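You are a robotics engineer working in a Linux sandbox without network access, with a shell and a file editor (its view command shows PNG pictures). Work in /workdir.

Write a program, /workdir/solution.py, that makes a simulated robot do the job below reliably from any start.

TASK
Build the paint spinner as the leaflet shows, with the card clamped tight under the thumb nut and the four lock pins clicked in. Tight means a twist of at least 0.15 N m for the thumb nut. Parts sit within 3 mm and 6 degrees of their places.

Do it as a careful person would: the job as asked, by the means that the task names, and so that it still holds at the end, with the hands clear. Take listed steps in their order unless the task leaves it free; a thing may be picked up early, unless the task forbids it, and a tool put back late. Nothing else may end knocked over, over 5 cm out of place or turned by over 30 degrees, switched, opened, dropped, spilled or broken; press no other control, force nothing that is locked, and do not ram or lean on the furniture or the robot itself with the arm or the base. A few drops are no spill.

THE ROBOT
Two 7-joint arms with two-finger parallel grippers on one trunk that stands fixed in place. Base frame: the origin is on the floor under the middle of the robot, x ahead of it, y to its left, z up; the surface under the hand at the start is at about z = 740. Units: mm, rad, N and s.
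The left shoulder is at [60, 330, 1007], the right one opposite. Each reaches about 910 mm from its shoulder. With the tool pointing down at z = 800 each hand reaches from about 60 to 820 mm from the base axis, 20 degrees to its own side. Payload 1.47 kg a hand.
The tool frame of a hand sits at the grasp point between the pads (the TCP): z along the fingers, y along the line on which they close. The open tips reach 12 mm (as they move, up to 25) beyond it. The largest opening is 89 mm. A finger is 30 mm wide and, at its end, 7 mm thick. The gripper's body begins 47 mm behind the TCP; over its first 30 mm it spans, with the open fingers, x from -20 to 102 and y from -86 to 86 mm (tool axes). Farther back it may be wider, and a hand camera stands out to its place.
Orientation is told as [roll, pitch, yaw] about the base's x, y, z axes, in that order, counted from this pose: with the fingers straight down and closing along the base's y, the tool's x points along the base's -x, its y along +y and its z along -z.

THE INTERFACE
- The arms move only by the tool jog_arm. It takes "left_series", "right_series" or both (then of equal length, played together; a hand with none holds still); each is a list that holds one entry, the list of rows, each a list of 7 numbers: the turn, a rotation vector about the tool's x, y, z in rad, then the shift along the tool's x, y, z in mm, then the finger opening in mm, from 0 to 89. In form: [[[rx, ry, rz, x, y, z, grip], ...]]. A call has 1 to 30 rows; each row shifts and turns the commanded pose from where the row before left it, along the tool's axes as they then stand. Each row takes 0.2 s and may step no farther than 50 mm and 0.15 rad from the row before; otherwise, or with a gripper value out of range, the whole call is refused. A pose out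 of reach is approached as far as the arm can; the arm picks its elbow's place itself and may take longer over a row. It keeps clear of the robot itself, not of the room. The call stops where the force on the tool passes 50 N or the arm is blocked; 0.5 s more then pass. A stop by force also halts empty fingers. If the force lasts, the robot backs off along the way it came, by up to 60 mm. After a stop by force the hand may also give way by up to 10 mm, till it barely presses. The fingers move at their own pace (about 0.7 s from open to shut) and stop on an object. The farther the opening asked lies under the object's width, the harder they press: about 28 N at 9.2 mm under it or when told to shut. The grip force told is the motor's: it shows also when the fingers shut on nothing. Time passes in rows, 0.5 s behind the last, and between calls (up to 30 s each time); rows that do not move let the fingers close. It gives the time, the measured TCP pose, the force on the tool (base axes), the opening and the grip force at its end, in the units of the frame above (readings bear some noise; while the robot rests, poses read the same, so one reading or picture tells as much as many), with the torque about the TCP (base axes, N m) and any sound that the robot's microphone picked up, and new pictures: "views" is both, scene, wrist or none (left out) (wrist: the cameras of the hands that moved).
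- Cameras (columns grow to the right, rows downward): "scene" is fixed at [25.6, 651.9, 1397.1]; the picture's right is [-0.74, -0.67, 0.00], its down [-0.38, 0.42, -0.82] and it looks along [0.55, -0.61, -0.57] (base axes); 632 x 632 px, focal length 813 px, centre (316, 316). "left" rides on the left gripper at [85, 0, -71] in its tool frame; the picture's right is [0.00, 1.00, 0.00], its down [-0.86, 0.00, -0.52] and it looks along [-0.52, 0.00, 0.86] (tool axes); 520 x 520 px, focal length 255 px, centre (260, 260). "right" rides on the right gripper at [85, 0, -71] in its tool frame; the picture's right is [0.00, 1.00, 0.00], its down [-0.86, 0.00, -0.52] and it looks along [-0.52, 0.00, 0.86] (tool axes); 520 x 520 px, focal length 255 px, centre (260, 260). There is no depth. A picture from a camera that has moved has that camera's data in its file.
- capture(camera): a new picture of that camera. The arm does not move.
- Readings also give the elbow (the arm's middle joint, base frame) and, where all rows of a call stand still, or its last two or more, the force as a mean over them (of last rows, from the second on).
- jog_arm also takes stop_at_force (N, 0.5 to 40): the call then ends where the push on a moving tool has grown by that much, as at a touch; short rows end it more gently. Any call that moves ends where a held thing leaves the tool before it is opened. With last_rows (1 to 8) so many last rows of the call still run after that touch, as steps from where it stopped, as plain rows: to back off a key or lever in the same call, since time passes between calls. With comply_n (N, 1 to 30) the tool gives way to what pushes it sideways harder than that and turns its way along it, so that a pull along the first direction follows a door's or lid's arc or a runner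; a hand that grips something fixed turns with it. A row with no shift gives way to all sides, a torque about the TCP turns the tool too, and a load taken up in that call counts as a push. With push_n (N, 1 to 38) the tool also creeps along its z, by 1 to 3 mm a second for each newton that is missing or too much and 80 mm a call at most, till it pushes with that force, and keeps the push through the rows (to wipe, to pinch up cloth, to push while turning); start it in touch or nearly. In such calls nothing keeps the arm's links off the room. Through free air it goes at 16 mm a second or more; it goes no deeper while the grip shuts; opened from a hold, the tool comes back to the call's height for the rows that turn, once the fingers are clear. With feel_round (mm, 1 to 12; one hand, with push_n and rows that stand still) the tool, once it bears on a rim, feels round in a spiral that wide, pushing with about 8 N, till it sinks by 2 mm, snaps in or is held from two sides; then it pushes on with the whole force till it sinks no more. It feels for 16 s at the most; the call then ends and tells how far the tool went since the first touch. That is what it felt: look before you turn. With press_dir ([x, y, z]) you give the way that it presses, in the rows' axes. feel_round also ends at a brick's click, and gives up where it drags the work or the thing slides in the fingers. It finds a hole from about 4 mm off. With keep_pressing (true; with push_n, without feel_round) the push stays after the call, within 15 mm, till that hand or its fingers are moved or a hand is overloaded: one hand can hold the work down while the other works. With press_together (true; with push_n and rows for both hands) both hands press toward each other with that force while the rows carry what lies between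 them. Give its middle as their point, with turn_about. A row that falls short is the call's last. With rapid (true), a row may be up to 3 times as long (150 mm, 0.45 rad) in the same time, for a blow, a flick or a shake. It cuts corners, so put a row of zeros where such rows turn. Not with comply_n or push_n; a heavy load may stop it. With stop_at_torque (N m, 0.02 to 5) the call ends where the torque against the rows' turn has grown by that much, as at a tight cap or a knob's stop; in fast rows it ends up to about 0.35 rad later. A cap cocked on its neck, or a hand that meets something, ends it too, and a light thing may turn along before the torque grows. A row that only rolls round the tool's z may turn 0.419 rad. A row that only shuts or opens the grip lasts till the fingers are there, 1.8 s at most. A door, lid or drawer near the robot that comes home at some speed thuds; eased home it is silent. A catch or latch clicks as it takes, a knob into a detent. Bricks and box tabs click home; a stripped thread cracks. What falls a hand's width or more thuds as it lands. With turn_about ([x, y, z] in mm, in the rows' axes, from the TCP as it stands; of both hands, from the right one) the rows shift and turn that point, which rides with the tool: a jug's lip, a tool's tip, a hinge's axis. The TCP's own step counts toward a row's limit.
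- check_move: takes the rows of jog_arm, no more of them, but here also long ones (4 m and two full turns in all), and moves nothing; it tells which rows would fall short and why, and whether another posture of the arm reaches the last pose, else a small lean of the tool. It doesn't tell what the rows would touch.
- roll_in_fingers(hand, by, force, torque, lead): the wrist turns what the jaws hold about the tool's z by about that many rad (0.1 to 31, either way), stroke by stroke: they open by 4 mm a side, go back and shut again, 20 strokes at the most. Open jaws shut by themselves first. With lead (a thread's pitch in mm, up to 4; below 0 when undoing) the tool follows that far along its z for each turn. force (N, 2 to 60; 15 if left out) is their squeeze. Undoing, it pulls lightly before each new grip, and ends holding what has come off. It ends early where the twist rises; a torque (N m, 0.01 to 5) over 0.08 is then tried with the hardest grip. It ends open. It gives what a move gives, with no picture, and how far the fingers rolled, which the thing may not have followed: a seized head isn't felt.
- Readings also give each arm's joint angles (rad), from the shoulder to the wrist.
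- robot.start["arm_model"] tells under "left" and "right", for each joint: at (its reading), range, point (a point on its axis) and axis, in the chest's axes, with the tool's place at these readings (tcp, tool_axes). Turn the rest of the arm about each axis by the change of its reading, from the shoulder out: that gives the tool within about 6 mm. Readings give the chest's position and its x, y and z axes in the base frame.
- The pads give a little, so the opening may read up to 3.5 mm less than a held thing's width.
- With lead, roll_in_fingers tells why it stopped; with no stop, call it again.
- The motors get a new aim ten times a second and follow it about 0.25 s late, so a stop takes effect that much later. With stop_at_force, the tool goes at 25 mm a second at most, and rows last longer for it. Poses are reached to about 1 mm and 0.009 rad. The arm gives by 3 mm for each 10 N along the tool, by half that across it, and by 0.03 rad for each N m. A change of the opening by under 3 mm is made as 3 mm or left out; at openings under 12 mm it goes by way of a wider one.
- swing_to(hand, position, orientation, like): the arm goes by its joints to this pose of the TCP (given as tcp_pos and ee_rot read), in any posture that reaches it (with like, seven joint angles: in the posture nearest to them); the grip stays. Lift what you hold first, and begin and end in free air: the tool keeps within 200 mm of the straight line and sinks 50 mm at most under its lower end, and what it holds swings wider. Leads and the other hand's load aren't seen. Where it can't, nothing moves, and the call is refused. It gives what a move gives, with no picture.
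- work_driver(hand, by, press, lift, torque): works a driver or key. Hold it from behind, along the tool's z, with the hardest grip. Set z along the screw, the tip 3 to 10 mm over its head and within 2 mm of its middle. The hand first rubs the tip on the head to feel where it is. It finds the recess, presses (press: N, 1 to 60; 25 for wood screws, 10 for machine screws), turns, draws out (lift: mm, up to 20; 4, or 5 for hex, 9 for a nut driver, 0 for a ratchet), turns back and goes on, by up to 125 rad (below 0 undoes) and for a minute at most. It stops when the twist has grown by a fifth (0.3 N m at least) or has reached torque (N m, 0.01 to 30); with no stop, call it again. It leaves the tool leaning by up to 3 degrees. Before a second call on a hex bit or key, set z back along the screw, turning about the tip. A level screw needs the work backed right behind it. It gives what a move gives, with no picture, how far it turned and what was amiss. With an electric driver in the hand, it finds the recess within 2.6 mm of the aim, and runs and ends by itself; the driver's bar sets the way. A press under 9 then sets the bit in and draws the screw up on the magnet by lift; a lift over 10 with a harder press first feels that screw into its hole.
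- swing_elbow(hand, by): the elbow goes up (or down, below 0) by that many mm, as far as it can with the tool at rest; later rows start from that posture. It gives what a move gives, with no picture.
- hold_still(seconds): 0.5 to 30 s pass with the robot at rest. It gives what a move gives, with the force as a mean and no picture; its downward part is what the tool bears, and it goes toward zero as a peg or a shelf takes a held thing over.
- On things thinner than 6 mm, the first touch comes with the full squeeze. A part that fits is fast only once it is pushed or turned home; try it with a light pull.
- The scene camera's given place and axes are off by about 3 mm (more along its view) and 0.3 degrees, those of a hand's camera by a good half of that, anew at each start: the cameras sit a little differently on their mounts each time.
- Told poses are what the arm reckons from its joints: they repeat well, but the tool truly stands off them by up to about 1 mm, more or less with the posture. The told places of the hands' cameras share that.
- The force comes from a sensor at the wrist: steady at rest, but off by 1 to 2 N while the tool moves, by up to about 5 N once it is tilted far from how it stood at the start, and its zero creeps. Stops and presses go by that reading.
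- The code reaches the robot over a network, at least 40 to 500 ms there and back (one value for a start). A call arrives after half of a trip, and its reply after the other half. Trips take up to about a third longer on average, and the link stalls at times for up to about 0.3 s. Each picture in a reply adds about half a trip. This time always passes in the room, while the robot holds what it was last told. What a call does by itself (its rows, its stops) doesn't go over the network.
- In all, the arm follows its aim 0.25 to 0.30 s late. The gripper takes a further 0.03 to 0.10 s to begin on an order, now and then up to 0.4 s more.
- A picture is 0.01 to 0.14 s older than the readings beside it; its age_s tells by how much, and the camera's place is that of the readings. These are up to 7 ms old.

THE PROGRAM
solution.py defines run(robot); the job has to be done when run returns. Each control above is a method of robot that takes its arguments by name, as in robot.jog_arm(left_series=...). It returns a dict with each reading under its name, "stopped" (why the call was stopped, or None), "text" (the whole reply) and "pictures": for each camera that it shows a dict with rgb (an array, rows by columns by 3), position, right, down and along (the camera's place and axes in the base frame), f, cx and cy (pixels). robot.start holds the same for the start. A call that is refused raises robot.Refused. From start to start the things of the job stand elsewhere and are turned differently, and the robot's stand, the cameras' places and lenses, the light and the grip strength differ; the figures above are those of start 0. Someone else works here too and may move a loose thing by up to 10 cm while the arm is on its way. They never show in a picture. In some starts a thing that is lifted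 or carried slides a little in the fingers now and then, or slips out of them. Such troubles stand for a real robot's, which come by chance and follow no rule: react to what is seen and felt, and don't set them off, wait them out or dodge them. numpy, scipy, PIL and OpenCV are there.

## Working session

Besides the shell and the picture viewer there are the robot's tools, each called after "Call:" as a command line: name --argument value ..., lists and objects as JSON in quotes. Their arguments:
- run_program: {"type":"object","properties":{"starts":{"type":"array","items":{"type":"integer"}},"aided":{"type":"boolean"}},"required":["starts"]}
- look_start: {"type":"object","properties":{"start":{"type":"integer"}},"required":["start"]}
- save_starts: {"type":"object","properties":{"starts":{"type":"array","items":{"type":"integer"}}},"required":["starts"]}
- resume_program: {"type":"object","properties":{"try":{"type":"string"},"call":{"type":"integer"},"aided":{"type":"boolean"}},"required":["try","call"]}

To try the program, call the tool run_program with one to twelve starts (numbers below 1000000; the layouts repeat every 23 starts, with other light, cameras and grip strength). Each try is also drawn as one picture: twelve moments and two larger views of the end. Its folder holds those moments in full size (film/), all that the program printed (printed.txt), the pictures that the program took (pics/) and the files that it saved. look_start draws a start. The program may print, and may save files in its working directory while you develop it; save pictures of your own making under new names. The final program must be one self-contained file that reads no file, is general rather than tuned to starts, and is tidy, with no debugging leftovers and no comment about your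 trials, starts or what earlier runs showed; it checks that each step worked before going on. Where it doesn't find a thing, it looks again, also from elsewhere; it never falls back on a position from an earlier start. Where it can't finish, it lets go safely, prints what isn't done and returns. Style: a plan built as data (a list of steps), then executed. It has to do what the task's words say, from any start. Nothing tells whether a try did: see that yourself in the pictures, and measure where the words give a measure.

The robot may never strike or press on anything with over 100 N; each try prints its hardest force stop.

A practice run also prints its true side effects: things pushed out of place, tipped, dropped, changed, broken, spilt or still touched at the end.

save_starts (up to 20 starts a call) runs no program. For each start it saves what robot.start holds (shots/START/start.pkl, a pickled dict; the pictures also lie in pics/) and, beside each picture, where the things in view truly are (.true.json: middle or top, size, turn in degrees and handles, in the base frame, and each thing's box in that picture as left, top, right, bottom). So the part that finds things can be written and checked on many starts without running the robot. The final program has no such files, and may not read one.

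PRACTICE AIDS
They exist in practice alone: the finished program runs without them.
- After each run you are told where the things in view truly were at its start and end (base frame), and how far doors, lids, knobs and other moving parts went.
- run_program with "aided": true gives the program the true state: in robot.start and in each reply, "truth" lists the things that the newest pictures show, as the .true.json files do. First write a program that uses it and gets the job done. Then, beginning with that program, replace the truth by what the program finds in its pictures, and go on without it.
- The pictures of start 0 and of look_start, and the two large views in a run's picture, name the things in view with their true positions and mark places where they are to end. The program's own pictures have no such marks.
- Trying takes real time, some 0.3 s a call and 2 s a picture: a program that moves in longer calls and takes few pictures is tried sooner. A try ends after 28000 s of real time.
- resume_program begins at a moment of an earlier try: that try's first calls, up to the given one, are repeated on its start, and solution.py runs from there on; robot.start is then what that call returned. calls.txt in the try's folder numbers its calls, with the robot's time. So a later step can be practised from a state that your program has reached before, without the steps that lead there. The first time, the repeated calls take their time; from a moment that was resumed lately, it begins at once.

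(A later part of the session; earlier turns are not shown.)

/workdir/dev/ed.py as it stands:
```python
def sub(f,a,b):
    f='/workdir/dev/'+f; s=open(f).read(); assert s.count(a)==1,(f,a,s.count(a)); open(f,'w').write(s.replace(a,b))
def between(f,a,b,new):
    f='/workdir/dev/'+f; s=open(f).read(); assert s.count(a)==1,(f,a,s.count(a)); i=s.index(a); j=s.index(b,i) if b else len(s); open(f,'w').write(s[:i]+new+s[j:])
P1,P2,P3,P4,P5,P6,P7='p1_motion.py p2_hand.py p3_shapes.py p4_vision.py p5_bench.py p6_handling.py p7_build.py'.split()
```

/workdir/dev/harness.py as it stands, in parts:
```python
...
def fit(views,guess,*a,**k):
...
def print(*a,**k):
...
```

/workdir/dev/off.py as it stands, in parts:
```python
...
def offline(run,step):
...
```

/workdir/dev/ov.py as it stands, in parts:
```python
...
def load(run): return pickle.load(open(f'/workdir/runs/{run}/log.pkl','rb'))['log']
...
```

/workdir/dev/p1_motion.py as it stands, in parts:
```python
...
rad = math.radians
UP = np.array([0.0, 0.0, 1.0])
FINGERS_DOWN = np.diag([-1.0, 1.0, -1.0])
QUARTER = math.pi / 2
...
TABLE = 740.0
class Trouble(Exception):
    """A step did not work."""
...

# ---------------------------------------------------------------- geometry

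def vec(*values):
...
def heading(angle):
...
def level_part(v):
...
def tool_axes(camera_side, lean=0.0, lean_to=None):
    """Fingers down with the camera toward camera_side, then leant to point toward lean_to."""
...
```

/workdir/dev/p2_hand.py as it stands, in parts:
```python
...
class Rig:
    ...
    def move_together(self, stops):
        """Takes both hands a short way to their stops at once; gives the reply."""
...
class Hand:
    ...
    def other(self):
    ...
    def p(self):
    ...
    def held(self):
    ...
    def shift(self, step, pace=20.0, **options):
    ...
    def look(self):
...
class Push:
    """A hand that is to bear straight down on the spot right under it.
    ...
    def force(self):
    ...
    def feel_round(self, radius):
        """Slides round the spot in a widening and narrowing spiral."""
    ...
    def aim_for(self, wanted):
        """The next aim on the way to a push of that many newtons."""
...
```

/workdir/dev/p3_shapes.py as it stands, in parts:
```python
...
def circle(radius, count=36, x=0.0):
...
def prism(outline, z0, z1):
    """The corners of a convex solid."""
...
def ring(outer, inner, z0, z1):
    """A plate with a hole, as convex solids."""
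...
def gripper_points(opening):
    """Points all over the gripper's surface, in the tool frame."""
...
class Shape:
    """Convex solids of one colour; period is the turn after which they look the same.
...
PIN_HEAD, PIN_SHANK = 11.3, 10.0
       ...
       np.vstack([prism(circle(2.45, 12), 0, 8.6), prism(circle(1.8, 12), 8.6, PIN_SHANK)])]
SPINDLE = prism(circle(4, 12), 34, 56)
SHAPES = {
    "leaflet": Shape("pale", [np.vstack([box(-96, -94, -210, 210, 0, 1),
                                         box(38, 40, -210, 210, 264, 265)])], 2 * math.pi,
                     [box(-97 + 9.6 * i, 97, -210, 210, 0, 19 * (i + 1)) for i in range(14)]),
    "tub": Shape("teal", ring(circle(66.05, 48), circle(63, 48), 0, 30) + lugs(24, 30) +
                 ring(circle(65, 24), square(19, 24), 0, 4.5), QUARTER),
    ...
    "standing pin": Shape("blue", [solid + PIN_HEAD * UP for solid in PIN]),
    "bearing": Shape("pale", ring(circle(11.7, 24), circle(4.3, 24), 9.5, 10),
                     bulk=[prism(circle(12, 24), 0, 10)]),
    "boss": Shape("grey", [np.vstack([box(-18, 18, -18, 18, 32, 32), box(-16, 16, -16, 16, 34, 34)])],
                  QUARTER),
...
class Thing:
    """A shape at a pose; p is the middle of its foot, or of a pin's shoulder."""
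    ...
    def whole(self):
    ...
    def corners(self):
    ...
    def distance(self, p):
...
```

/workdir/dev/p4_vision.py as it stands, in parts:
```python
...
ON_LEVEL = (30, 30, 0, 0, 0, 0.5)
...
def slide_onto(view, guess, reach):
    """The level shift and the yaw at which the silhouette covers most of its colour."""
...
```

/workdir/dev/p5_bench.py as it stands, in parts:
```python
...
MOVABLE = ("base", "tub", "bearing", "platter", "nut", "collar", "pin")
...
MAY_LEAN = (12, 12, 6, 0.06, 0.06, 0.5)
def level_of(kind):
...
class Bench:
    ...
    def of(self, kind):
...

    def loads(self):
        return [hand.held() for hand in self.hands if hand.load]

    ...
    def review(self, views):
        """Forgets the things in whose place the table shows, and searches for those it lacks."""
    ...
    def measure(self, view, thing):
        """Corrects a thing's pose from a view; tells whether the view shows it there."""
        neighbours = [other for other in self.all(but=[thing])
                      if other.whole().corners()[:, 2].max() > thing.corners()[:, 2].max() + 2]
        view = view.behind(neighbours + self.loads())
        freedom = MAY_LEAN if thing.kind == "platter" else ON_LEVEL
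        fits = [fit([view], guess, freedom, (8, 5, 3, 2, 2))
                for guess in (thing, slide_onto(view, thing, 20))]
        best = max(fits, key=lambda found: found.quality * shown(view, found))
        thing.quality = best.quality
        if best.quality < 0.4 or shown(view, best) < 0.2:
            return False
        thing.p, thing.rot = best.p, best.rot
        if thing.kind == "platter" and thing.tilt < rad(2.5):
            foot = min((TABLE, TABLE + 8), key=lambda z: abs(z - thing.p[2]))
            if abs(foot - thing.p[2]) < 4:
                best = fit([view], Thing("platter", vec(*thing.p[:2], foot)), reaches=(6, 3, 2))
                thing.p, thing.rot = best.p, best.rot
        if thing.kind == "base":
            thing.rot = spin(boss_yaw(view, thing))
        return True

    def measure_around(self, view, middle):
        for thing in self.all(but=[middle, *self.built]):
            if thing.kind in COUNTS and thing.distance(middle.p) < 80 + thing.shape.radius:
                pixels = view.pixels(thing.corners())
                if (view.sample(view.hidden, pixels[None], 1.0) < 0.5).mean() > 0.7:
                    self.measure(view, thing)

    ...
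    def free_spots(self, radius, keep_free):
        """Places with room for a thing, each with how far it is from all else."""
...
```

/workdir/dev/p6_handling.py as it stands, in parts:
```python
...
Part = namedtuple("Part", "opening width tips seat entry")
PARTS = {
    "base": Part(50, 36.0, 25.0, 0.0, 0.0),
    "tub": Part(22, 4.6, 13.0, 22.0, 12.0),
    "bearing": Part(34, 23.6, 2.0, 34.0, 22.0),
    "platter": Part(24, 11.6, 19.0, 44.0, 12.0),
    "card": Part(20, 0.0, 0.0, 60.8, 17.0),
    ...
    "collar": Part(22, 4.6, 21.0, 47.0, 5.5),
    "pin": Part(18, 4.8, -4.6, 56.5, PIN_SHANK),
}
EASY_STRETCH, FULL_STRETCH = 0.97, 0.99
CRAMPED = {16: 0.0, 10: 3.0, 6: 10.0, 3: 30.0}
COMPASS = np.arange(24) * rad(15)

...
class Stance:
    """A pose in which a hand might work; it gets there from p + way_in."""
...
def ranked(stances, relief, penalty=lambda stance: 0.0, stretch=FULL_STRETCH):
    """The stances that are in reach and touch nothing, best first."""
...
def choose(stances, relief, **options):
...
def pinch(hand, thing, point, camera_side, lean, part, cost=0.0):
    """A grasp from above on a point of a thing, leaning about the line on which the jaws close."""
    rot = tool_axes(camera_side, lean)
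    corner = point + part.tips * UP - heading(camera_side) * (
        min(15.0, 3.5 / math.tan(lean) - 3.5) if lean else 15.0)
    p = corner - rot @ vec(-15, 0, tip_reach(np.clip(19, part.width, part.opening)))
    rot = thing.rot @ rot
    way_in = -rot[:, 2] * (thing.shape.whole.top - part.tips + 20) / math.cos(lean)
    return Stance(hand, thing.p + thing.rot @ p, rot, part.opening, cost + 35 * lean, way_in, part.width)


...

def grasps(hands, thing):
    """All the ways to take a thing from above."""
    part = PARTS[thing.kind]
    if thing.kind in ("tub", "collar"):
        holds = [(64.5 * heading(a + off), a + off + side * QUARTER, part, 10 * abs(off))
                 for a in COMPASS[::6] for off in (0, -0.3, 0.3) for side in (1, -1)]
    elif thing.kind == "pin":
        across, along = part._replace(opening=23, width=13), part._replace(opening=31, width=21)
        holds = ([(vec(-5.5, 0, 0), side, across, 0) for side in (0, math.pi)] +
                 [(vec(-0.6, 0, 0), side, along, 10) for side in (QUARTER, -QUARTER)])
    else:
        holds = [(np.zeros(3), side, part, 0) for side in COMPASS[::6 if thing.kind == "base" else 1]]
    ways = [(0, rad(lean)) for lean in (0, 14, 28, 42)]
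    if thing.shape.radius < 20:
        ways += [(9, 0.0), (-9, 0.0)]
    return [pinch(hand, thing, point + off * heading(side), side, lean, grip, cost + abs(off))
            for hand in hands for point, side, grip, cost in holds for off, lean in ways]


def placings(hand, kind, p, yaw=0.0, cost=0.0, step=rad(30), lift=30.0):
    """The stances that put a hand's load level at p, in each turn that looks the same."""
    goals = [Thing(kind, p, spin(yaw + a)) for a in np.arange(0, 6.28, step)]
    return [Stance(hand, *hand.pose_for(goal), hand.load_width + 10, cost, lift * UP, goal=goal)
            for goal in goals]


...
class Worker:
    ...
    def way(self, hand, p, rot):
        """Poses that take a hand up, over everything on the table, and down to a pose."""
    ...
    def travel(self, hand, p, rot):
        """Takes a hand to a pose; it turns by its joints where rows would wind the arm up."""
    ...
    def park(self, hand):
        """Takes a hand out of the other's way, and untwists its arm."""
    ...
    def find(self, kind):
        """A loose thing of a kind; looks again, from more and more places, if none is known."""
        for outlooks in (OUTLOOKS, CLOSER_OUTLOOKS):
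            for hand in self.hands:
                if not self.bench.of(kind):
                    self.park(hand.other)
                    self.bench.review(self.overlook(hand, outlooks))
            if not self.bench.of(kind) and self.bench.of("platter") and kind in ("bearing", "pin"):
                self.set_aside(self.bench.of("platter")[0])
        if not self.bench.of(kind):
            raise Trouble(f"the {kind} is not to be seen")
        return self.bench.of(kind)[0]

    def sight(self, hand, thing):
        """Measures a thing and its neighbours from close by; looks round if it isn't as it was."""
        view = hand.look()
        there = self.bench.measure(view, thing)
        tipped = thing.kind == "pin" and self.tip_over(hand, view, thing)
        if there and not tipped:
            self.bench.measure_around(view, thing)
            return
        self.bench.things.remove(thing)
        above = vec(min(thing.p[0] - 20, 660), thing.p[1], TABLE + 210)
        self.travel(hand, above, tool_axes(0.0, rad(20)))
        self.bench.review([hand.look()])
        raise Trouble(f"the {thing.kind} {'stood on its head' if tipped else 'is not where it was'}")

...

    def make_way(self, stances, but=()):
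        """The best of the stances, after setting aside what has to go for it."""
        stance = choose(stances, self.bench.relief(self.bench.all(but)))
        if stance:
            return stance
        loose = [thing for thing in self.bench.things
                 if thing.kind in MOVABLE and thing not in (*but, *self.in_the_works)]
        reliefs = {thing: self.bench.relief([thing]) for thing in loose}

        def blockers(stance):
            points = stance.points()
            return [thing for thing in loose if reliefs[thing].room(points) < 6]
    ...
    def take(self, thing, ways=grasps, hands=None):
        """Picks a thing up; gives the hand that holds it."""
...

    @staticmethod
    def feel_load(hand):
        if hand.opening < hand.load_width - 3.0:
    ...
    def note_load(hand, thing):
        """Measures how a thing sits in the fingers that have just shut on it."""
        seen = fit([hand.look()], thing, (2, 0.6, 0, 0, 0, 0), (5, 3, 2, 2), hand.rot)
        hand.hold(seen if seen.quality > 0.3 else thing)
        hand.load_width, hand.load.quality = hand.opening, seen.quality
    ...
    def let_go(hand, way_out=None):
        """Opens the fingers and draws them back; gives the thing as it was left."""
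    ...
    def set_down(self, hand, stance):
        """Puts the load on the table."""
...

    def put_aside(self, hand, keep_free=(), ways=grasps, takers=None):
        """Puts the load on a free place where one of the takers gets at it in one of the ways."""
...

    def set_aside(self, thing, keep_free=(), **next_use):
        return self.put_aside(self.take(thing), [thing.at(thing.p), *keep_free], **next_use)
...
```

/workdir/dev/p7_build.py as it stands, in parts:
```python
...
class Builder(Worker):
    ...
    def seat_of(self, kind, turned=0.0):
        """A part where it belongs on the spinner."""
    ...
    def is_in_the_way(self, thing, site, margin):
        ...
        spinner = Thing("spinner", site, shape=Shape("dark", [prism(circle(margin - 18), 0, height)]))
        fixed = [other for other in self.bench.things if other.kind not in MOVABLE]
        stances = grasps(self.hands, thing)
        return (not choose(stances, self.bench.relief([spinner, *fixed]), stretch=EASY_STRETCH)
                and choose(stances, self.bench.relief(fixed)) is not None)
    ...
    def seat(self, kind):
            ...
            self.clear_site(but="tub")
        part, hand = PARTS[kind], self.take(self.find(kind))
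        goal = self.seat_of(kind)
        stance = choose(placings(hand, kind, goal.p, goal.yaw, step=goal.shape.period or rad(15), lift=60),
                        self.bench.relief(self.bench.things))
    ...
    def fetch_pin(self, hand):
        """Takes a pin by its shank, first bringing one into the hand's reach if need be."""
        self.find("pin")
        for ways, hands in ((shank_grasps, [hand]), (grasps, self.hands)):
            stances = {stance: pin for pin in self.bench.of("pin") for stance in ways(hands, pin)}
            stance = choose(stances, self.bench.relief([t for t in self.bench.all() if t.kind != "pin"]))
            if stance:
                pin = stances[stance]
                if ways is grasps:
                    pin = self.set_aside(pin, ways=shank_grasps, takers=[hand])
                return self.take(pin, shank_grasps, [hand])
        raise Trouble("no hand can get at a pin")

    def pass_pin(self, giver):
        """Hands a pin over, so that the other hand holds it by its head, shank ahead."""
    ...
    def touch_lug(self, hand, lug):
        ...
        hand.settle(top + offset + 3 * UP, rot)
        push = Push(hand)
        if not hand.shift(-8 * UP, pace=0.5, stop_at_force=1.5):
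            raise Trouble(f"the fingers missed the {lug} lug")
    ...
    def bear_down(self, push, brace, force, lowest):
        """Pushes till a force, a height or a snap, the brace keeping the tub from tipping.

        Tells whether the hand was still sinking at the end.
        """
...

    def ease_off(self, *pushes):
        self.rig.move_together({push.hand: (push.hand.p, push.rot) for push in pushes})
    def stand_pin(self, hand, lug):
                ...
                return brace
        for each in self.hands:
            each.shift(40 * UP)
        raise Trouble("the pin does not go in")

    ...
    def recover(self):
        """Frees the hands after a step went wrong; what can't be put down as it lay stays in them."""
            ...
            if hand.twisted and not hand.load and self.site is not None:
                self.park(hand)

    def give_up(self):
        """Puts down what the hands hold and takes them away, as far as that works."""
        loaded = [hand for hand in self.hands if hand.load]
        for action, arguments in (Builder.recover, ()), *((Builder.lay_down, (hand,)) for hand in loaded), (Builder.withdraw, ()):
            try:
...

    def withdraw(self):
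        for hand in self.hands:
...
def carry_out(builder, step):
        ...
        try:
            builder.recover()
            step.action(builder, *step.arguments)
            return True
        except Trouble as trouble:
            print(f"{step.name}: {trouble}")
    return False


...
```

```bash
cd /workdir; sed -n 1029,1060p runs/036_start8/trace.txt | sed 's/T\[[^]]*\]//;s/q\[.*\]//;s/  */ /g' | cut -c1-150; cat > dev/t_room.py <<'EOF'
from off import *
for st in (10,11,12,13):
    b=offline('036_start8',st)
    print(st,[(t.kind,np.round(t.p[:2]).tolist(),round(math.degrees(t.yaw))) for t in b.bench.things])
print(b.site)
L=pickle.load(open('/workdir/runs/036_start8/log.pkl','rb'))['log']
for k,e in enumerate(L[50:],50):
    print(k,e['call'],e['by'],[(t['centre'],t['tilt']) for t in e['truth'] or [] if t['name']=='lock pin'])
EOF
cd dev; python3 t_room.py | cut -c1-250
```

```text
== STEP 12 click a pin into the near left lug (call 740)
 741 1284s r park>travel>follow p[ 500.4 -419.5 959.7] w0.0 F[ 0.2 -0.5 0.2] 
 742 1289s l overlook>travel>follow p[ 469.9 261.2 1019.3] w0.0 F[ 0.4 -0.9 -0.1] 
 look #86 call 744 left 
 745 1293s l overlook>travel>follow p[ 660.1 220.5 1020.1] w0.0 F[ 0.6 -0.8 0.1] 
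 look #87 call 747 left 
 748 1299s l take>travel>follow p[593.3 177.7 798. ] w22.8 F[ 0.4 -0.8 0.1] 
 look #88 call 750 left 
 fit measure pin p[590.37 181.03 746.6 ] moved [-0.65 0.41 0. ] turned 5.9 tilt 0.0 q0.53 err [ 2.1 -4.4 -4.4] tilt180 dyaw 11.3
 fit measure pin p[585.38 190.66 746.6 ] moved [ 0.87 -0.9 0. ] turned 5.4 tilt 0.0 q0.81 err [-2.3 4.1 -4.4] tilt180 dyaw -168.3
 fit tip_over standing pin p[587.44 186.51 740. ] moved [ 0.09 -0.07 0. ] turned 0.0 tilt 0.0 q0.86
 751 1302s l take>travel>follow p[591.9 177.6 798.4] w22.8 F[ 0.2 -1. 0.2] 
 look #89 call 753 left 
 fit measure pin p[585.77 190.93 746.6 ] moved [0.39 0.27 0. ] turned 6.2 tilt 0.0 q0.79 err [-2. 4.3 -4.4] tilt180 dyaw -174.5
 fit measure pin p[585.89 190.88 746.6 ] moved [ 1.41 -0.17 0. ] turned 7.9 tilt 0.0 q0.74 err [-1.9 4.3 -4.4] tilt180 dyaw -176.2
 fit tip_over standing pin p[587.38 186.33 740. ] moved [ 0.53 -0.06 0. ] turned 0.0 tilt 0.0 q0.93
 754 1307s l tip_over>travel>follow p[582.6 169. 797.5] w0.0 F[ 0.4 -0.8 0.1] 
 755 1308s l sight>tip_over>settle p[582.6 169. 781.4] w0.0 F[ 0.3 -0.8 0.2] 
 756 1310s l take>sight>tip_over p[590.6 198.5 781.7] w0.0 F[ 0.4 -0.8 0.1] 
 757 1311s l sight>tip_over>shift p[590.7 199. 806.6] w0.0 F[ 0.1 -0.7 -0.1] 
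 758 1314s l sight>travel>follow p[566.2 191.7 949.7] w0.0 F[ 0.7 -0.6 0.1] 
 look #90 call 760 left 
!! click a pin into the near left lug: the pin stood on its head
 761 1319s l park>travel>follow p[499.8 420.2 960.4] w0.0 F[ 0.2 -0.7 0.1] 
 762 1323s r take>travel>follow p[ 775.2 -135.6 801.3] w22.8 F[ 0.1 -0.4 0. ] 
 look #91 call 764 right 
 fit measure pin p[ 789.43 -138.27 746.6 ] moved [-0.13 2.31 0. ] turned 1.7 tilt 0.0 q1.00 err [-0.9 0.6 -0.4] tilt90 dyaw -90.4
 fit measure pin p[ 789.43 -138.27 746.6 ] moved [-0.1 -0.28 0. ] turned 1.7 tilt 0.0 q1.00 err [-0.9 0.6 -0.4] tilt90 dyaw -90.4
 fit tip_over standing pin p[ 794.29 -139.38 740. ] moved [0.09 0.04 0. ] turned 0.0 tilt 0.0 q0.59
 765 1326s r set_aside>take>settle p[ 777.4 -135.3 802.7] w22.8 F[ 0. -0.4 0. ] 
 766 1328s r fetch_pin>set_aside>take p[ 791. -137.5 769.8] w22.8 F[ 0.1 -0.4 0.1] 
 767 1329s r set_aside>take>settle p[ 792.9 -139.1 771.4] w22.8 F[ 0. -0.4 -0.3] 
10 [('leaflet', [1012.0, 9.0], -1), ('card rest', [524.0, -137.0], 0), ('pin holder', [555.0, 50.0], -90), ('platter rest', [555.0, 224.0], 0), ('pin', [515.0, 162.0], -26), ('pin', [459.0, 45.0], 76), ('pin', [516.0, 27.0], 176), ('pin', [724.0, 408
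11 [('leaflet', [1012.0, 9.0], -1), ('card rest', [524.0, -137.0], 0), ('pin holder', [554.0, 50.0], -90), ('platter rest', [556.0, 225.0], 0), ('pin', [724.0, 408.0], 0)]
12 [('leaflet', [1012.0, 9.0], -1), ('card rest', [524.0, -137.0], 0), ('pin holder', [554.0, 50.0], -90), ('platter rest', [556.0, 225.0], 0)]
13 [('leaflet', [1012.0, 9.0], -1), ('card rest', [524.0, -137.0], 0), ('pin holder', [554.0, 50.0], -90), ('platter rest', [556.0, 225.0], 0), ('pin', [588.0, 209.0], 164)]
[640.   0. 740.]
50 383 ['lock', 'pass_pin'] [([515.0, 163.0, 747.0], 90), ([490.0, 1.0, 917.0], 45), ([459.0, 45.0, 747.0], 90), ([724.0, 402.0, 747.0], 90)]
51 394 ['pass_pin', 'note_load'] [([515.0, 163.0, 747.0], 90), ([490.0, 1.0, 917.0], 45), ([459.0, 45.0, 747.0], 90), ([724.0, 402.0, 747.0], 90)]
52 399 ['touch_lug', 'watch_spinner'] [([515.0, 163.0, 747.0], 90), ([699.0, 56.0, 851.0], 1), ([459.0, 45.0, 747.0], 90), ([724.0, 402.0, 747.0], 90)]
53 405 ['stand_pin', 'watch_spinner'] [([515.0, 163.0, 747.0], 90), ([699.0, 56.0, 851.0], 1), ([459.0, 45.0, 747.0], 90), ([724.0, 402.0, 747.0], 90)]
54 408 ['stand_pin', 'watch_spinner'] [([515.0, 163.0, 747.0], 90), ([699.0, 56.0, 816.0], 1), ([459.0, 45.0, 747.0], 90), ([724.0, 402.0, 747.0], 90)]
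55 430 ['touch_lug', 'watch_spinner'] [([515.0, 163.0, 747.0], 90), ([695.0, 60.0, 801.0], 46), ([459.0, 45.0, 747.0], 90), ([724.0, 402.0, 747.0], 90)]
56 434 ['take', 'sight'] [([515.0, 163.0, 747.0], 90), ([695.0, 61.0, 801.0], 46), ([459.0, 45.0, 747.0], 90), ([724.0, 402.0, 747.0], 90)]
57 439 ['take', 'note_load'] [([515.0, 163.0, 747.0], 90), ([695.0, 61.0, 801.0], 46), ([459.0, 45.0, 747.0], 90), ([724.0, 402.0, 747.0], 90)]
58 446 ['lock', 'pass_pin'] [([515.0, 163.0, 747.0], 90), ([695.0, 61.0, 801.0], 46), ([490.0, 0.0, 917.0], 45), ([724.0, 402.0, 747.0], 90)]
59 449 ['lock', 'pass_pin'] [([515.0, 163.0, 747.0], 90), ([695.0, 61.0, 801.0], 46), ([490.0, 0.0, 917.0], 45), ([724.0, 402.0, 747.0], 90)]
60 452 ['lock', 'pass_pin'] [([515.0, 163.0, 747.0], 90), ([695.0, 61.0, 801.0], 46), ([490.0, 0.0, 917.0], 45), ([724.0, 402.0, 747.0], 90)]
61 463 ['pass_pin', 'note_load'] [([515.0, 163.0, 747.0], 90), ([695.0, 61.0, 801.0], 46), ([490.0, 0.0, 917.0], 45), ([724.0, 402.0, 747.0], 90)]
62 469 ['touch_lug', 'watch_spinner'] [([515.0, 163.0, 747.0], 90), ([695.0, 61.0, 801.0], 46), ([700.0, 57.0, 850.0], 0), ([724.0, 402.0, 747.0], 90)]
63 478 ['stand_pin', 'watch_spinner'] [([515.0, 163.0, 747.0], 90), ([696.0, 61.0, 801.0], 46), ([700.0, 56.0, 850.0], 0), ([724.0, 402.0, 747.0], 90)]
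64 481 ['stand_pin', 'watch_spinner'] [([515.0, 163.0, 747.0], 90), ([695.0, 61.0, 801.0], 45), ([700.0, 56.0, 817.0], 0), ([724.0, 402.0, 747.0], 90)]
65 564 ['touch_lug', 'watch_spinner'] [([515.0, 163.0, 747.0], 90), ([588.0, 186.0, 751.0], 180), ([700.0, 57.0, 807.0], 0), ([724.0, 402.0, 747.0], 90)]
66 569 ['take', 'sight'] [([515.0, 163.0, 747.0], 90), ([588.0, 186.0, 751.0], 180), ([700.0, 57.0, 807.0], 0), ([724.0, 402.0, 747.0], 90)]
67 575 ['take', 'note_load'] [([514.0, 162.0, 747.0], 89), ([588.0, 186.0, 751.0], 180), ([700.0, 57.0, 807.0], 0), ([724.0, 402.0, 747.0], 90)]
68 582 ['lock', 'pass_pin'] [([489.0, 0.0, 915.0], 44), ([588.0, 186.0, 751.0], 180), ([700.0, 57.0, 807.0], 0), ([724.0, 402.0, 747.0], 90)]
69 585 ['lock', 'pass_pin'] [([489.0, 0.0, 915.0], 44), ([588.0, 186.0, 751.0], 180), ([700.0, 57.0, 807.0], 0), ([724.0, 402.0, 747.0], 90)]
70 588 ['lock', 'pass_pin'] [([489.0, 0.0, 915.0], 44), ([588.0, 186.0, 751.0], 180), ([700.0, 57.0, 807.0], 0), ([724.0, 402.0, 747.0], 90)]
71 598 ['pass_pin', 'note_load'] [([489.0, 0.0, 915.0], 44), ([588.0, 186.0, 751.0], 180), ([700.0, 57.0, 807.0], 0), ([724.0, 402.0, 747.0], 90)]
72 603 ['touch_lug', 'watch_spinner'] [([695.0, 60.0, 851.0], 1), ([588.0, 186.0, 751.0], 180), ([700.0, 57.0, 807.0], 0), ([724.0, 402.0, 747.0], 90)]
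73 609 ['stand_pin', 'watch_spinner'] [([696.0, 60.0, 851.0], 1), ([588.0, 186.0, 751.0], 180), ([700.0, 57.0, 807.0], 0), ([724.0, 402.0, 747.0], 90)]
74 612 ['stand_pin', 'watch_spinner'] [([696.0, 60.0, 815.0], 1), ([588.0, 186.0, 751.0], 180), ([791.0, -137.0, 747.0], 90), ([724.0, 402.0, 747.0], 90)]
75 658 ['touch_lug', 'watch_spinner'] [([695.0, 60.0, 797.0], 0), ([588.0, 186.0, 751.0], 180), ([791.0, -139.0, 747.0], 90), ([724.0, 402.0, 747.0], 90)]
76 673 ['take', 'sight'] [([695.0, 60.0, 797.0], 0), ([588.0, 186.0, 751.0], 180), ([791.0, -139.0, 747.0], 90), ([724.0, 402.0, 747.0], 90)]
77 678 ['take', 'note_load'] [([695.0, 60.0, 797.0], 0), ([588.0, 186.0, 751.0], 180), ([791.0, -139.0, 747.0], 90), ([724.0, 403.0, 747.0], 90)]
78 682 ['lock', 'pass_pin'] [([695.0, 60.0, 797.0], 0), ([588.0, 186.0, 751.0], 180), ([791.0, -139.0, 747.0], 90), ([491.0, 1.0, 915.0], 45)]
79 685 ['lock', 'pass_pin'] [([695.0, 60.0, 797.0], 0), ([588.0, 186.0, 751.0], 180), ([791.0, -139.0, 747.0], 90), ([491.0, 1.0, 915.0], 45)]
80 688 ['lock', 'pass_pin'] [([695.0, 60.0, 797.0], 0), ([588.0, 186.0, 751.0], 180), ([791.0, -139.0, 747.0], 90), ([491.0, 1.0, 915.0], 45)]
81 695 ['pass_pin', 'note_load'] [([695.0, 60.0, 797.0], 0), ([588.0, 186.0, 751.0], 180), ([791.0, -139.0, 747.0], 90), ([491.0, 1.0, 915.0], 46)]
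82 700 ['touch_lug', 'watch_spinner'] [([695.0, 60.0, 797.0], 0), ([588.0, 186.0, 751.0], 180), ([791.0, -139.0, 747.0], 90), ([696.0, -56.0, 851.0], 0)]
83 706 ['stand_pin', 'watch_spinner'] [([695.0, 60.0, 797.0], 0), ([588.0, 186.0, 751.0], 180), ([791.0, -139.0, 747.0], 90), ([696.0, -55.0, 851.0], 0)]
84 709 ['stand_pin', 'watch_spinner'] [([695.0, 60.0, 797.0], 0), ([588.0, 186.0, 751.0], 180), ([791.0, -139.0, 747.0], 90), ([697.0, -55.0, 816.0], 0)]
85 727 ['touch_lug', 'watch_spinner'] [([695.0, 59.0, 797.0], 0), ([588.0, 186.0, 751.0], 180), ([791.0, -139.0, 747.0], 90), ([696.0, -55.0, 797.0], 0)]
86 744 ['find', 'overlook'] [([695.0, 59.0, 797.0], 0), ([588.0, 186.0, 751.0], 180), ([791.0, -139.0, 747.0], 90), ([696.0, -55.0, 797.0], 0)]
87 747 ['find', 'overlook'] [([695.0, 59.0, 797.0], 0), ([588.0, 186.0, 751.0], 180), ([791.0, -139.0, 747.0], 90), ([696.0, -55.0, 797.0], 0)]
88 750 ['take', 'sight'] [([695.0, 59.0, 797.0], 0), ([588.0, 186.0, 751.0], 180), ([791.0, -139.0, 747.0], 90), ([696.0, -55.0, 797.0], 0)]
89 753 ['take', 'sight'] [([695.0, 59.0, 797.0], 0), ([588.0, 186.0, 751.0], 180), ([791.0, -139.0, 747.0], 90), ([696.0, -55.0, 797.0], 0)]
90 760 ['take', 'sight'] [([695.0, 59.0, 797.0], 0), ([594.0, 208.0, 751.0], 180), ([791.0, -139.0, 747.0], 90), ([696.0, -55.0, 797.0], 0)]
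91 764 ['take', 'sight'] [([695.0, 59.0, 797.0], 0), ([594.0, 208.0, 751.0], 180), ([791.0, -139.0, 747.0], 90), ([696.0, -55.0, 797.0], 0)]
92 772 ['take', 'note_load'] [([695.0, 59.0, 797.0], 0), ([594.0, 208.0, 751.0], 180), ([791.0, -139.0, 747.0], 90), ([696.0, -55.0, 797.0], 0)]
93 779 ['put_aside', 'set_down'] [([695.0, 59.0, 797.0], 0), ([594.0, 208.0, 751.0], 180), ([723.0, -197.0, 776.0], 90), ([696.0, -55.0, 797.0], 0)]
94 788 ['take', 'sight'] [([695.0, 59.0, 797.0], 0), ([594.0, 208.0, 751.0], 180), ([724.0, -198.0, 747.0], 90), ([696.0, -55.0, 797.0], 0)]
95 793 ['take', 'note_load'] [([695.0, 59.0, 797.0], 0), ([594.0, 208.0, 751.0], 180), ([724.0, -198.0, 747.0], 90), ([696.0, -55.0, 797.0], 0)]
96 799 ['lock', 'pass_pin'] [([695.0, 59.0, 797.0], 0), ([594.0, 208.0, 751.0], 180), ([490.0, 0.0, 916.0], 45), ([696.0, -55.0, 797.0], 0)]
97 802 ['lock', 'pass_pin'] [([695.0, 59.0, 797.0], 0), ([594.0, 208.0, 751.0], 180), ([490.0, 0.0, 916.0], 45), ([696.0, -55.0, 797.0], 0)]
98 805 ['lock', 'pass_pin'] [([695.0, 59.0, 797.0], 0), ([594.0, 208.0, 751.0], 180), ([490.0, 0.0, 916.0], 45), ([696.0, -55.0, 797.0], 0)]
99 813 ['pass_pin', 'note_load'] [([695.0, 59.0, 797.0], 0), ([594.0, 208.0, 751.0], 180), ([490.0, 0.0, 916.0], 45), ([696.0, -55.0, 797.0], 0)]
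100 818 ['touch_lug', 'watch_spinner'] [([695.0, 59.0, 797.0], 0), ([594.0, 208.0, 751.0], 180), ([582.0, 57.0, 851.0], 1), ([696.0, -55.0, 797.0], 0)]
101 825 ['stand_pin', 'watch_spinner'] [([695.0, 59.0, 797.0], 0), ([594.0, 208.0, 751.0], 180), ([582.0, 57.0, 851.0], 1), ([696.0, -55.0, 797.0], 0)]
102 828 ['stand_pin', 'watch_spinner'] [([695.0, 59.0, 797.0], 0), ([594.0, 208.0, 751.0], 180), ([581.0, 57.0, 816.0], 1), ([696.0, -55.0, 797.0], 0)]
103 848 ['touch_lug', 'watch_spinner'] [([695.0, 59.0, 797.0], 0), ([594.0, 208.0, 751.0], 180), ([580.0, 58.0, 797.0], 2), ([696.0, -55.0, 797.0], 0)]
```

```bash
cd /workdir; cp -r dev dev_old/ctx7 2>/dev/null; cat > dev/_e.py <<'EOF'
from ed import *
# bearing seen from above
sub(P3,'''SPINDLE = prism(circle(4, 12), 34, 56)
''','''SPINDLE = prism(circle(4, 12), 34, 56)
BEARING_TOP = ring(circle(11.7, 24), circle(4.3, 24), 9.5, 10)
''')
sub(P3,'''    "bearing": Shape("pale", ring(circle(11.7, 24), circle(4.3, 24), 9.5, 10),
                     bulk=[prism(circle(12, 24), 0, 10)]),
''','''    "bearing": Shape("pale", BEARING_TOP, bulk=[prism(circle(12, 24), 0, 10)]),
    "bearing from close by": Shape("grey", BEARING_TOP),
''')
between(P5,'''        freedom = MAY_LEAN if''','''        best = max(fits''','''        freedom = MAY_LEAN if thing.kind == "platter" else ON_LEVEL
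        model = Thing(thing.kind, thing.p, thing.rot, SHAPES.get(f"{thing.kind} from close by"))
        fits = [fit([view], guess, freedom, (8, 5, 3, 2, 2))
                for guess in (model, slide_onto(view, model, 20))]
''')
sub(P5,'''    def measure_around(self''','''    def stands_on_its_head(self, view, pin):
        """Whether a view shows a pin standing rather than lying; it is noted so, if it does."""
        guess = slide_onto(view, Thing("standing pin", vec(*pin.p[:2], TABLE)), 30)
        standing = fit([view], guess, reaches=(8, 5, 3, 2, 2))
        if standing.quality < max(0.6, pin.quality + 0.1):
            return False
        self.things[self.things.index(pin)] = standing
        return True

    def measure_around(self''')

# grasps
sub(P6,'''    "pin": Part(18, 4.8, -4.6, 56.5, PIN_SHANK),
}
''','''    "pin": Part(18, 4.8, -4.6, 56.5, PIN_SHANK),
    "standing pin": Part(16, 4.8, PIN_HEAD + 1.5, 0.0, 0.0),
}
RINGS = ("tub", "collar")
''')
between(P6,'''    corner = point + part.tips''','''    p = corner - rot''','''    covered = thing.shape.top - part.tips if thing.kind in RINGS else 5.5
    ahead = min(30 * math.cos(lean), covered / max(math.tan(lean), 1e-3))
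    corner = point + part.tips * UP - heading(camera_side) * (ahead - covered * math.tan(lean)) / 2
''')
between(P6,'''def grasps(hands, thing):''','''def placings(''','''def grasps(hands, thing, leans=(0, 14, 28, 42)):
    """All the ways to take a thing from above."""
    part = PARTS[thing.kind]
    if thing.kind in RINGS:
        holds = [(64.5 * heading(a + off), a + off + side * QUARTER, part, 10 * abs(off))
                 for a in COMPASS[::6] for off in (0, -0.3, 0.3) for side in (1, -1)]
    elif thing.kind == "pin":
        across, along = part._replace(opening=23, width=13), part._replace(opening=31, width=21)
        holds = ([(vec(-5.5, 0, 0), side, across, 0) for side in (0, math.pi)] +
                 [(vec(-0.6, y, 0), side, along, 10 + 8 * abs(y))
                  for side in (QUARTER, -QUARTER) for y in (0, 4, -4)])
    else:
        sides = COMPASS[::6] if thing.kind == "base" else COMPASS
        holds = [(np.zeros(3), side, part, 0) for side in sides]
    ways = [(0, rad(lean)) for lean in leans]
    if thing.shape.radius < 20 and 0 in leans:
        ways += [(9, 0.0), (-9, 0.0)]
    return [pinch(hand, thing, point + off * heading(side), side, lean, grip, cost + abs(off))
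            for hand in hands for point, side, grip, cost in holds for off, lean in ways]


upright_grasps = functools.partial(grasps, leans=(0,))
steep_grasps = functools.partial(grasps, leans=(42,))


''')
between(P6,'''    def sight(self, hand, thing):''','''    def make_way(''','''    def look_over(self, hand, p):
        """Brings what is known of the things round a place up to date."""
        self.travel(hand, vec(min(p[0] - 20, 660), p[1], TABLE + 210), tool_axes(0.0, rad(20)))
        self.bench.review([hand.look()])

    def sight(self, hand, thing):
        """Measures a thing and its neighbours from close by; looks round if it isn't as it was."""
        view = hand.look()
        there = self.bench.measure(view, thing)
        if thing.kind == "pin" and self.bench.stands_on_its_head(view, thing):
            raise Trouble("the pin stands on its head")
        if not there:
            self.bench.things.remove(thing)
            self.look_over(hand, thing.p)
            raise Trouble(f"the {thing.kind} is not where it was")
        self.bench.measure_around(view, thing)

    def inspect(self, hand, thing):
        """Sights a thing from right above."""
        self.park(hand.other)
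        hand.grip = 0.0
        self.travel(hand, thing.p + vec(-55, 0, 100), tool_axes(0.0))
        self.sight(hand, thing)

''')
between(P6,'''    @staticmethod
    def feel_load(hand):''','''    @staticmethod
    def note_load''','''    def take_for(self, thing, ways, takers):
        """Picks a thing up in one of these ways, first moving it to where that can be done."""
        if not choose(ways(takers, thing), self.bench.relief(self.bench.fixed())):
            thing = self.set_aside(thing, ways=ways, takers=takers)
        return self.take(thing, ways, takers)

    @staticmethod
    def feel_load(hand):
        if hand.opening < hand.load_width - 3.0:
            kind, hand.load = hand.load.kind, None
            raise Trouble(f"the {kind} slipped out of the fingers")

''')
sub(P6,'''        seen = fit([hand.look()], thing, (2, 0.6, 0, 0, 0, 0), (5, 3, 2, 2), hand.rot)
''','''        view = hand.look()
        seen = fit([view], thing, (2, 0.6, 0, 0, 0, 0), (5, 3, 2, 2), hand.rot)
        if thing.kind in RINGS:
            askew = fit([view], thing, (4, 4, 4, 0.05, 0.05, 0.08), (12, 8, 5, 3, 2, 2))
            seen = askew if askew.quality > seen.quality + 0.15 else seen
''')
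between(P6,'''    def put_aside(self''','''    def set_aside(self''','''    def places_for(self, hand, radius, keep_free, takers):
        """The handiest free places for a hand's load, each after its cost."""
        thing, places = hand.held(), []
        for xy, room in self.bench.free_spots(radius, [*self.keep_free, *keep_free]):
            p = vec(*xy, level_of(thing.kind))
            stretch = min(taker.chain.stretch(p + 70 * UP, FINGERS_DOWN) for taker in takers)
            beyond = max(0.0, stretch - 0.92, hand.chain.stretch(p + 50 * UP, hand.rot) - 1.03)
            if stretch > 0.45:
                places.append((max(0.0, 65 - room) + 0.06 * thing.distance(p) + 2000 * beyond, p))
        return sorted(places, key=lambda place: place[0])[:60]

    def put_aside(self, hand, keep_free=(), ways=grasps, takers=None):
        """Puts the load on a free place where one of the takers gets at it in one of the ways."""
        takers, relief = takers or self.hands, self.bench.relief()
        stances = [stance
                   for cost, p in self.places_for(hand, hand.load.shape.whole.radius, keep_free, takers)
                   for stance in placings(hand, hand.load.kind, p, cost=cost, step=rad(45))]
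        return self.set_down(hand, next((stance for stance in ranked(stances, relief)
                                         if choose(ways(takers, stance.goal), relief)), None))

    def lay_down(self, hand):
        """Lets a load down on a free place with the hand tipped back, so that it ends up lying."""
        body = np.vstack([gripper_points(round(hand.opening)), hand.load.whole().corners()])
        places, stances = self.places_for(hand, hand.load.shape.radius + 20, (), [hand]), []
        for rot in (tool_axes(side, rad(-22)) for side in COMPASS[::3]):
            offset = (8 - (body @ rot[2]).min()) * UP - level_part(rot @ hand.load.p)
            stances += [Stance(hand, vec(*p[:2], TABLE) + offset, rot, 20, cost) for cost, p in places]
        stance = choose(stances, self.bench.relief())
        if not stance:
            raise Trouble(f"there is no room for the {hand.load.kind}")
        self.park(hand.other)
        self.travel(hand, stance.p, stance.rot)
        hand.shift(-6 * UP, pace=1.5, stop_at_force=2.0)
        self.look_over(hand, self.let_go(hand).p)

''')
sub(P5,'''    def loads(self):''','''    def fixed(self):
        """The things that are not to be moved out of a hand's way."""
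        return [thing for thing in self.things if thing.kind not in MOVABLE] + self.built

    def loads(self):''')

# builder
sub(P7,'''        fixed = [other for other in self.bench.things if other.kind not in MOVABLE]
        stances = grasps(self.hands, thing)
''','''        fixed, stances = self.bench.fixed(), grasps(self.hands, thing)
''')
sub(P7,'''        part, hand = PARTS[kind], self.take(self.find(kind))
        goal = self.seat_of(kind)
''','''        hand = self.take_for(self.find(kind), grasps if kind in RINGS else upright_grasps, self.hands)
        part, goal = PARTS[kind], self.seat_of(kind)
''')
sub(P7,'''        self.park(hand.other)
        hand.grip = 0.0
        self.travel(hand, card.p + vec(-55, 0, 100), tool_axes(0.0))
        self.sight(hand, card)
''','''        self.inspect(hand, card)
''')
between(P7,'''        self.find("pin")
''','''    def pass_pin''','''        self.find("pin")
        for ways, hands in ((shank_grasps, [hand]), (grasps, self.hands)):
            stances = {stance: pin for pin in self.bench.of("pin") for stance in ways(hands, pin)}
            stance = choose(stances, self.bench.relief(self.bench.fixed()))
            if stance:
                return self.take_for(stances[stance], shank_grasps, [hand])
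        pin = self.find("pin")
        self.inspect(self.hands[int(pin.p[1] < 0)], pin)
        raise Trouble("no hand can get at a pin")

''')
between(P7,'''        Tells whether the hand was still sinking''','''    def ease_off''','''        Gives how far the hand sank under load.
        """
        loaded = []
        for _ in range(28):
            now = push.force[2]
            if now > force:
                break
            reply = self.rig.move_together({push.hand: push.aim_for(now + (4 if 1 < now < 38 else 2.5)),
                                            brace.hand: brace.aim_for(0.5 * now + 2.5)})
            if "snap" in reply["text"] or push.hand.p[2] < lowest:
                return PIN_SHANK
            if push.force[2] > 2.5:
                loaded.append(push.hand.p[2])
            if reply["stopped"]:
                break
        return loaded[0] - loaded[-1] if loaded else 0.0

''')
between(P7,'''        push = Push(hand)
        for radius in''','''        for each in self.hands:
            each.shift(40 * UP)
        raise Trouble("the pin does not go in")''','''        push, lowest = Push(hand), p[2] + 2.5
        for radius in (0.0, 1.5, 2.0, 2.5, 2.0, 3.0):
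            if radius:
                self.bear_down(push, brace, 4.0, lowest)
                push.feel_round(radius)
            sunk = self.bear_down(push, brace, 13.0, lowest)
            if 1.3 < sunk < PIN_SHANK:
                sunk += self.bear_down(push, brace, 24.0, lowest)
            self.ease_off(push, brace)
            self.feel_load(hand)
            if sunk > 2.0 and hand.p[2] < p[2] + PIN_SHANK - 3.0:
                self.bench.built.append(self.let_go(hand, 30 * UP))
                return brace
''')
sub(P7,'''                self.park(hand)

    def give_up''','''                self.park(hand)
        if not self.bench.loads():
            for pin in self.bench.of("standing pin"):
                self.lay_down(self.take(pin, steep_grasps))

    def give_up''')
between(P7,'''        loaded = [hand for hand in self.hands if hand.load]''','''    def withdraw''','''        with reported():
            self.recover()
        for hand in self.hands:
            if hand.load:
                with reported():
                    self.lay_down(hand)
        with reported():
            self.withdraw()

''')
sub(P1,'''# ---------------------------------------------------------------- geometry
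''','''@contextlib.contextmanager
def reported(prefix=""):
    """Prints a trouble and goes on after it."""
    try:
        yield
    except Trouble as trouble:
        print(f"{prefix}{trouble}")


# ---------------------------------------------------------------- geometry
''')
sub(P7,'''        try:
            builder.recover()
            step.action(builder, *step.arguments)
            return True
        except Trouble as trouble:
            print(f"{step.name}: {trouble}")
''','''        with reported(f"{step.name}: "):
            builder.recover()
            step.action(builder, *step.arguments)
            return True
''')
EOF
cd dev && python3 _e.py && python3 mk.py --resume 036_start8 12
```

```text
resume 036_start8 call 740
2163 lines
```

Call:
resume_program --try "036_start8" --call 740 --aided true

```text
start 8: the program ran to its end; ended at 1644 s after 222 calls; force stops 0; side effects: none; picture: runs/037_start8/film.png
truly, at the start (base frame, mm): spinner base middle [660.0, 29.0, 768.0], turned -91.0 degrees; drip tub middle [704.0, 231.0, 755.0], turned 51.0 degrees; thrust bearing middle [628.0, 385.0, 745.0], turned 92.0 degrees; spinner platter middle [516.0, 354.0, 757.0], turned -172.0 degrees; spin card middle [523.0, -137.0, 759.0], turned -101.0 degrees; splash collar middle [793.0, -130.0, 759.0], turned -102.0 degrees; thumb nut middle [586.0, -309.0, 747.0], turned 122.0 degrees; lock pin middle [515.0, 163.0, 747.0], turned -26.0 degrees; lock pin middle [517.0, 28.0, 747.0], turned 88.0 degrees; lock pin middle [459.0, 45.0, 747.0], turned 78.0 degrees; lock pin middle [784.0, 69.0, 747.0], turned -32.0 degrees; platter rest middle [555.0, 225.0, 749.0], turned -90.0 degrees; card rest middle [523.0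, -137.0, 749.0], turned -101.0 degrees; pin holder middle [555.0, 50.0, 748.0], turned -90.0 degrees
truly, at the end (base frame, mm): spinner base middle [639.0, 2.0, 768.0], turned -89.0 degrees; drip tub middle [639.0, 2.0, 777.0], turned 0.0 degrees; spinner platter middle [639.0, 2.0, 801.0], turned 143.0 degrees; spin card middle [639.0, 1.0, 802.0], turned -109.0 degrees; splash collar middle [639.0, 2.0, 806.0], turned -90.0 degrees; thumb nut middle [639.0, 2.0, 810.0], turned 115.0 degrees; lock pin middle [696.0, 59.0, 797.0], turned -47.0 degrees; lock pin middle [582.0, -56.0, 797.0], turned 140.0 degrees; lock pin middle [582.0, 59.0, 797.0], turned 87.0 degrees; lock pin middle [696.0, -55.0, 797.0], turned -2.0 degrees; card rest middle [523.0, -140.0, 749.0], turned -98.0 degrees; platter rest middle [555.0, 225.0, 749.0], turned -90.0 degrees; pin holder middle [555.0, 50.0, 748.0], turned -90.0 degrees
[868] near right lug: the pin stands on its head
[962] The paint spinner is built.
calls 962 time 1643.9
```

```bash
cd /workdir; grep -H "!!" runs/03[0-7]_*/trace.txt | grep -v "Not done" | sed 's/runs\///;s/\/trace.txt:!!//' | cut -c1-120 | awk '!s[$0]++'
```

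```text
030_start0 put the thumb nut on the stud: swing_to was refused: it found no way there; nothing moved
030_start0 The paint spinner is built.
030_start1 stand the base there: the bearing is not where it was
030_start1 put the thumb nut on the stud: the nut does not go in
030_start1 put the thumb nut on the stud: the nut does not sit right
030_start1 put the thumb nut on the stud: the nut is not where it was
030_start1 put the thumb nut on the stud: the nut is not to be seen
030_start2 The paint spinner is built.
030_start4 choose a place to build: there is no room to build
030_start5 The paint spinner is built.
030_start6 stand the base there: no hand can get at it
031_start1 click a pin into the far right lug: the pin is not where it was
031_start1 click a pin into the far right lug: the right hand met something on its way
031_start1 click a pin into the near left lug: no hand can get at a pin
031_start10 put the drip tub on the boss: the left hand met something on its way
031_start10 click a pin into the near right lug: no hand can get at it
031_start10 click a pin into the near right lug: no hand can get at a pin
031_start11 put the drip tub on the boss: the tub is not where it was
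031_start11 The paint spinner is built.
031_start4 put the thumb nut on the stud: the right hand met something on its way
031_start4 The paint spinner is built.
031_start6 click a pin into the far left lug: the pin is not where it was
031_start6 The paint spinner is built.
031_start7 put the card on the stud: the right hand met something on its way
031_start7 The paint spinner is built.
031_start8 click a pin into the far left lug: the far left pin is not in its hole
031_start8 click a pin into the far right lug: no hand can get at it
031_start9 tighten the thumb nut: the nut is not tight
032_start8 The paint spinner is built.
033_start1 put the drip tub on the boss: the tub is not where it was
033_start1 The paint spinner is built.
033_start10 put the platter on the bearing: the platter slipped out of the fingers
033_start10 put the platter on the bearing: the left hand was stopped: stopped in row 1 (left hand): the held thing left
033_start10 The paint spinner is built.
033_start12 stand the base there: the right hand has no free way
033_start13 The paint spinner is built.
033_start14 put the splash collar on the tub: the right hand was stopped: stopped in row 5 (right hand): the held thing 
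033_start14 click a pin into the far right lug: the left hand was stopped: stopped in row 11 (left hand): the held thing
033_start14 The paint spinner is built.
033_start15 put the drip tub on the boss: the left hand was stopped: stopped in row 9 (left hand): the held thing left t
033_start15 put the platter on the bearing: the left hand was stopped: stopped in row 4 (left hand): the held thing left
033_start15 click a pin into the near left lug: the right hand was stopped: stopped in row 27 (right hand): the held thi
033_start15 click a pin into the near right lug: the fingers missed the pin
033_start7 put the card on the stud: the right hand was stopped: stopped in row 13 (right hand): the arm was blocked (fo
033_start7 put the card on the stud: the right hand was stopped: stopped in row 3 (right hand): the arm was blocked (for
033_start7 click a pin into the near right lug: no hand can get at it
033_start7 The paint spinner is built.
033_start9 click a pin into the near left lug: the right hand was stopped: stopped in row 10 (right hand): the held thin
033_start9 The paint spinner is built.
034_start15 click a pin into the near right lug: the pin stood on its head
034_start15 The paint spinner is built.
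035_start12 The paint spinner is built.
035_start16 The paint spinner is built.
035_start17 choose a place to build: there is no room to build
035_start18 The paint spinner is built.
035_start19 choose a place to build: there is no room to build
035_start20 tighten the thumb nut: the nut is not tight
035_start20 The paint spinner is built.
035_start21 put the card on the stud: jog_arm was refused: row 1 steps farther than a row can; nothing moved
035_start21 jog_arm was refused: row 1 steps farther than a row can; nothing moved
035_start7 click a pin into the near left lug: the pin is not where it was
035_start7 The paint spinner is built.
036_start17 put the splash collar on the tub: the collar does not go in
036_start17 put the splash collar on the tub: there is no room for the collar
036_start17 there is no room for the collar
036_start17 the right hand has no free way
036_start19 put the drip tub on the boss: the tub is not where it was
036_start19 put the bearing on the spindle: the bearing is not to be seen on the spinner
036_start19 put the bearing on the spindle: the bearing is not to be seen
036_start21 click a pin into the near left lug: the fingers met something at the pin
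036_start21 The paint spinner is built.
036_start22 stand the base there: the right hand was stopped: stopped in row 4 (right hand): the held thing left the too
036_start22 put the bearing on the spindle: the bearing is not where it was
036_start3 The paint spinner is built.
036_start8 stand the base there: the base is not where it was
036_start8 click a pin into the far left lug: the far left pin is not in its hole
036_start8 click a pin into the near left lug: the pin stood on its head
036_start8 click a pin into the near right lug: no hand can get at a pin
037_start8 click a pin into the near right lug: the pin stands on its head
037_start8 The paint spinner is built.
```

```bash
cd /workdir; python3 dev/mk.py
```

```text
2163 lines
```

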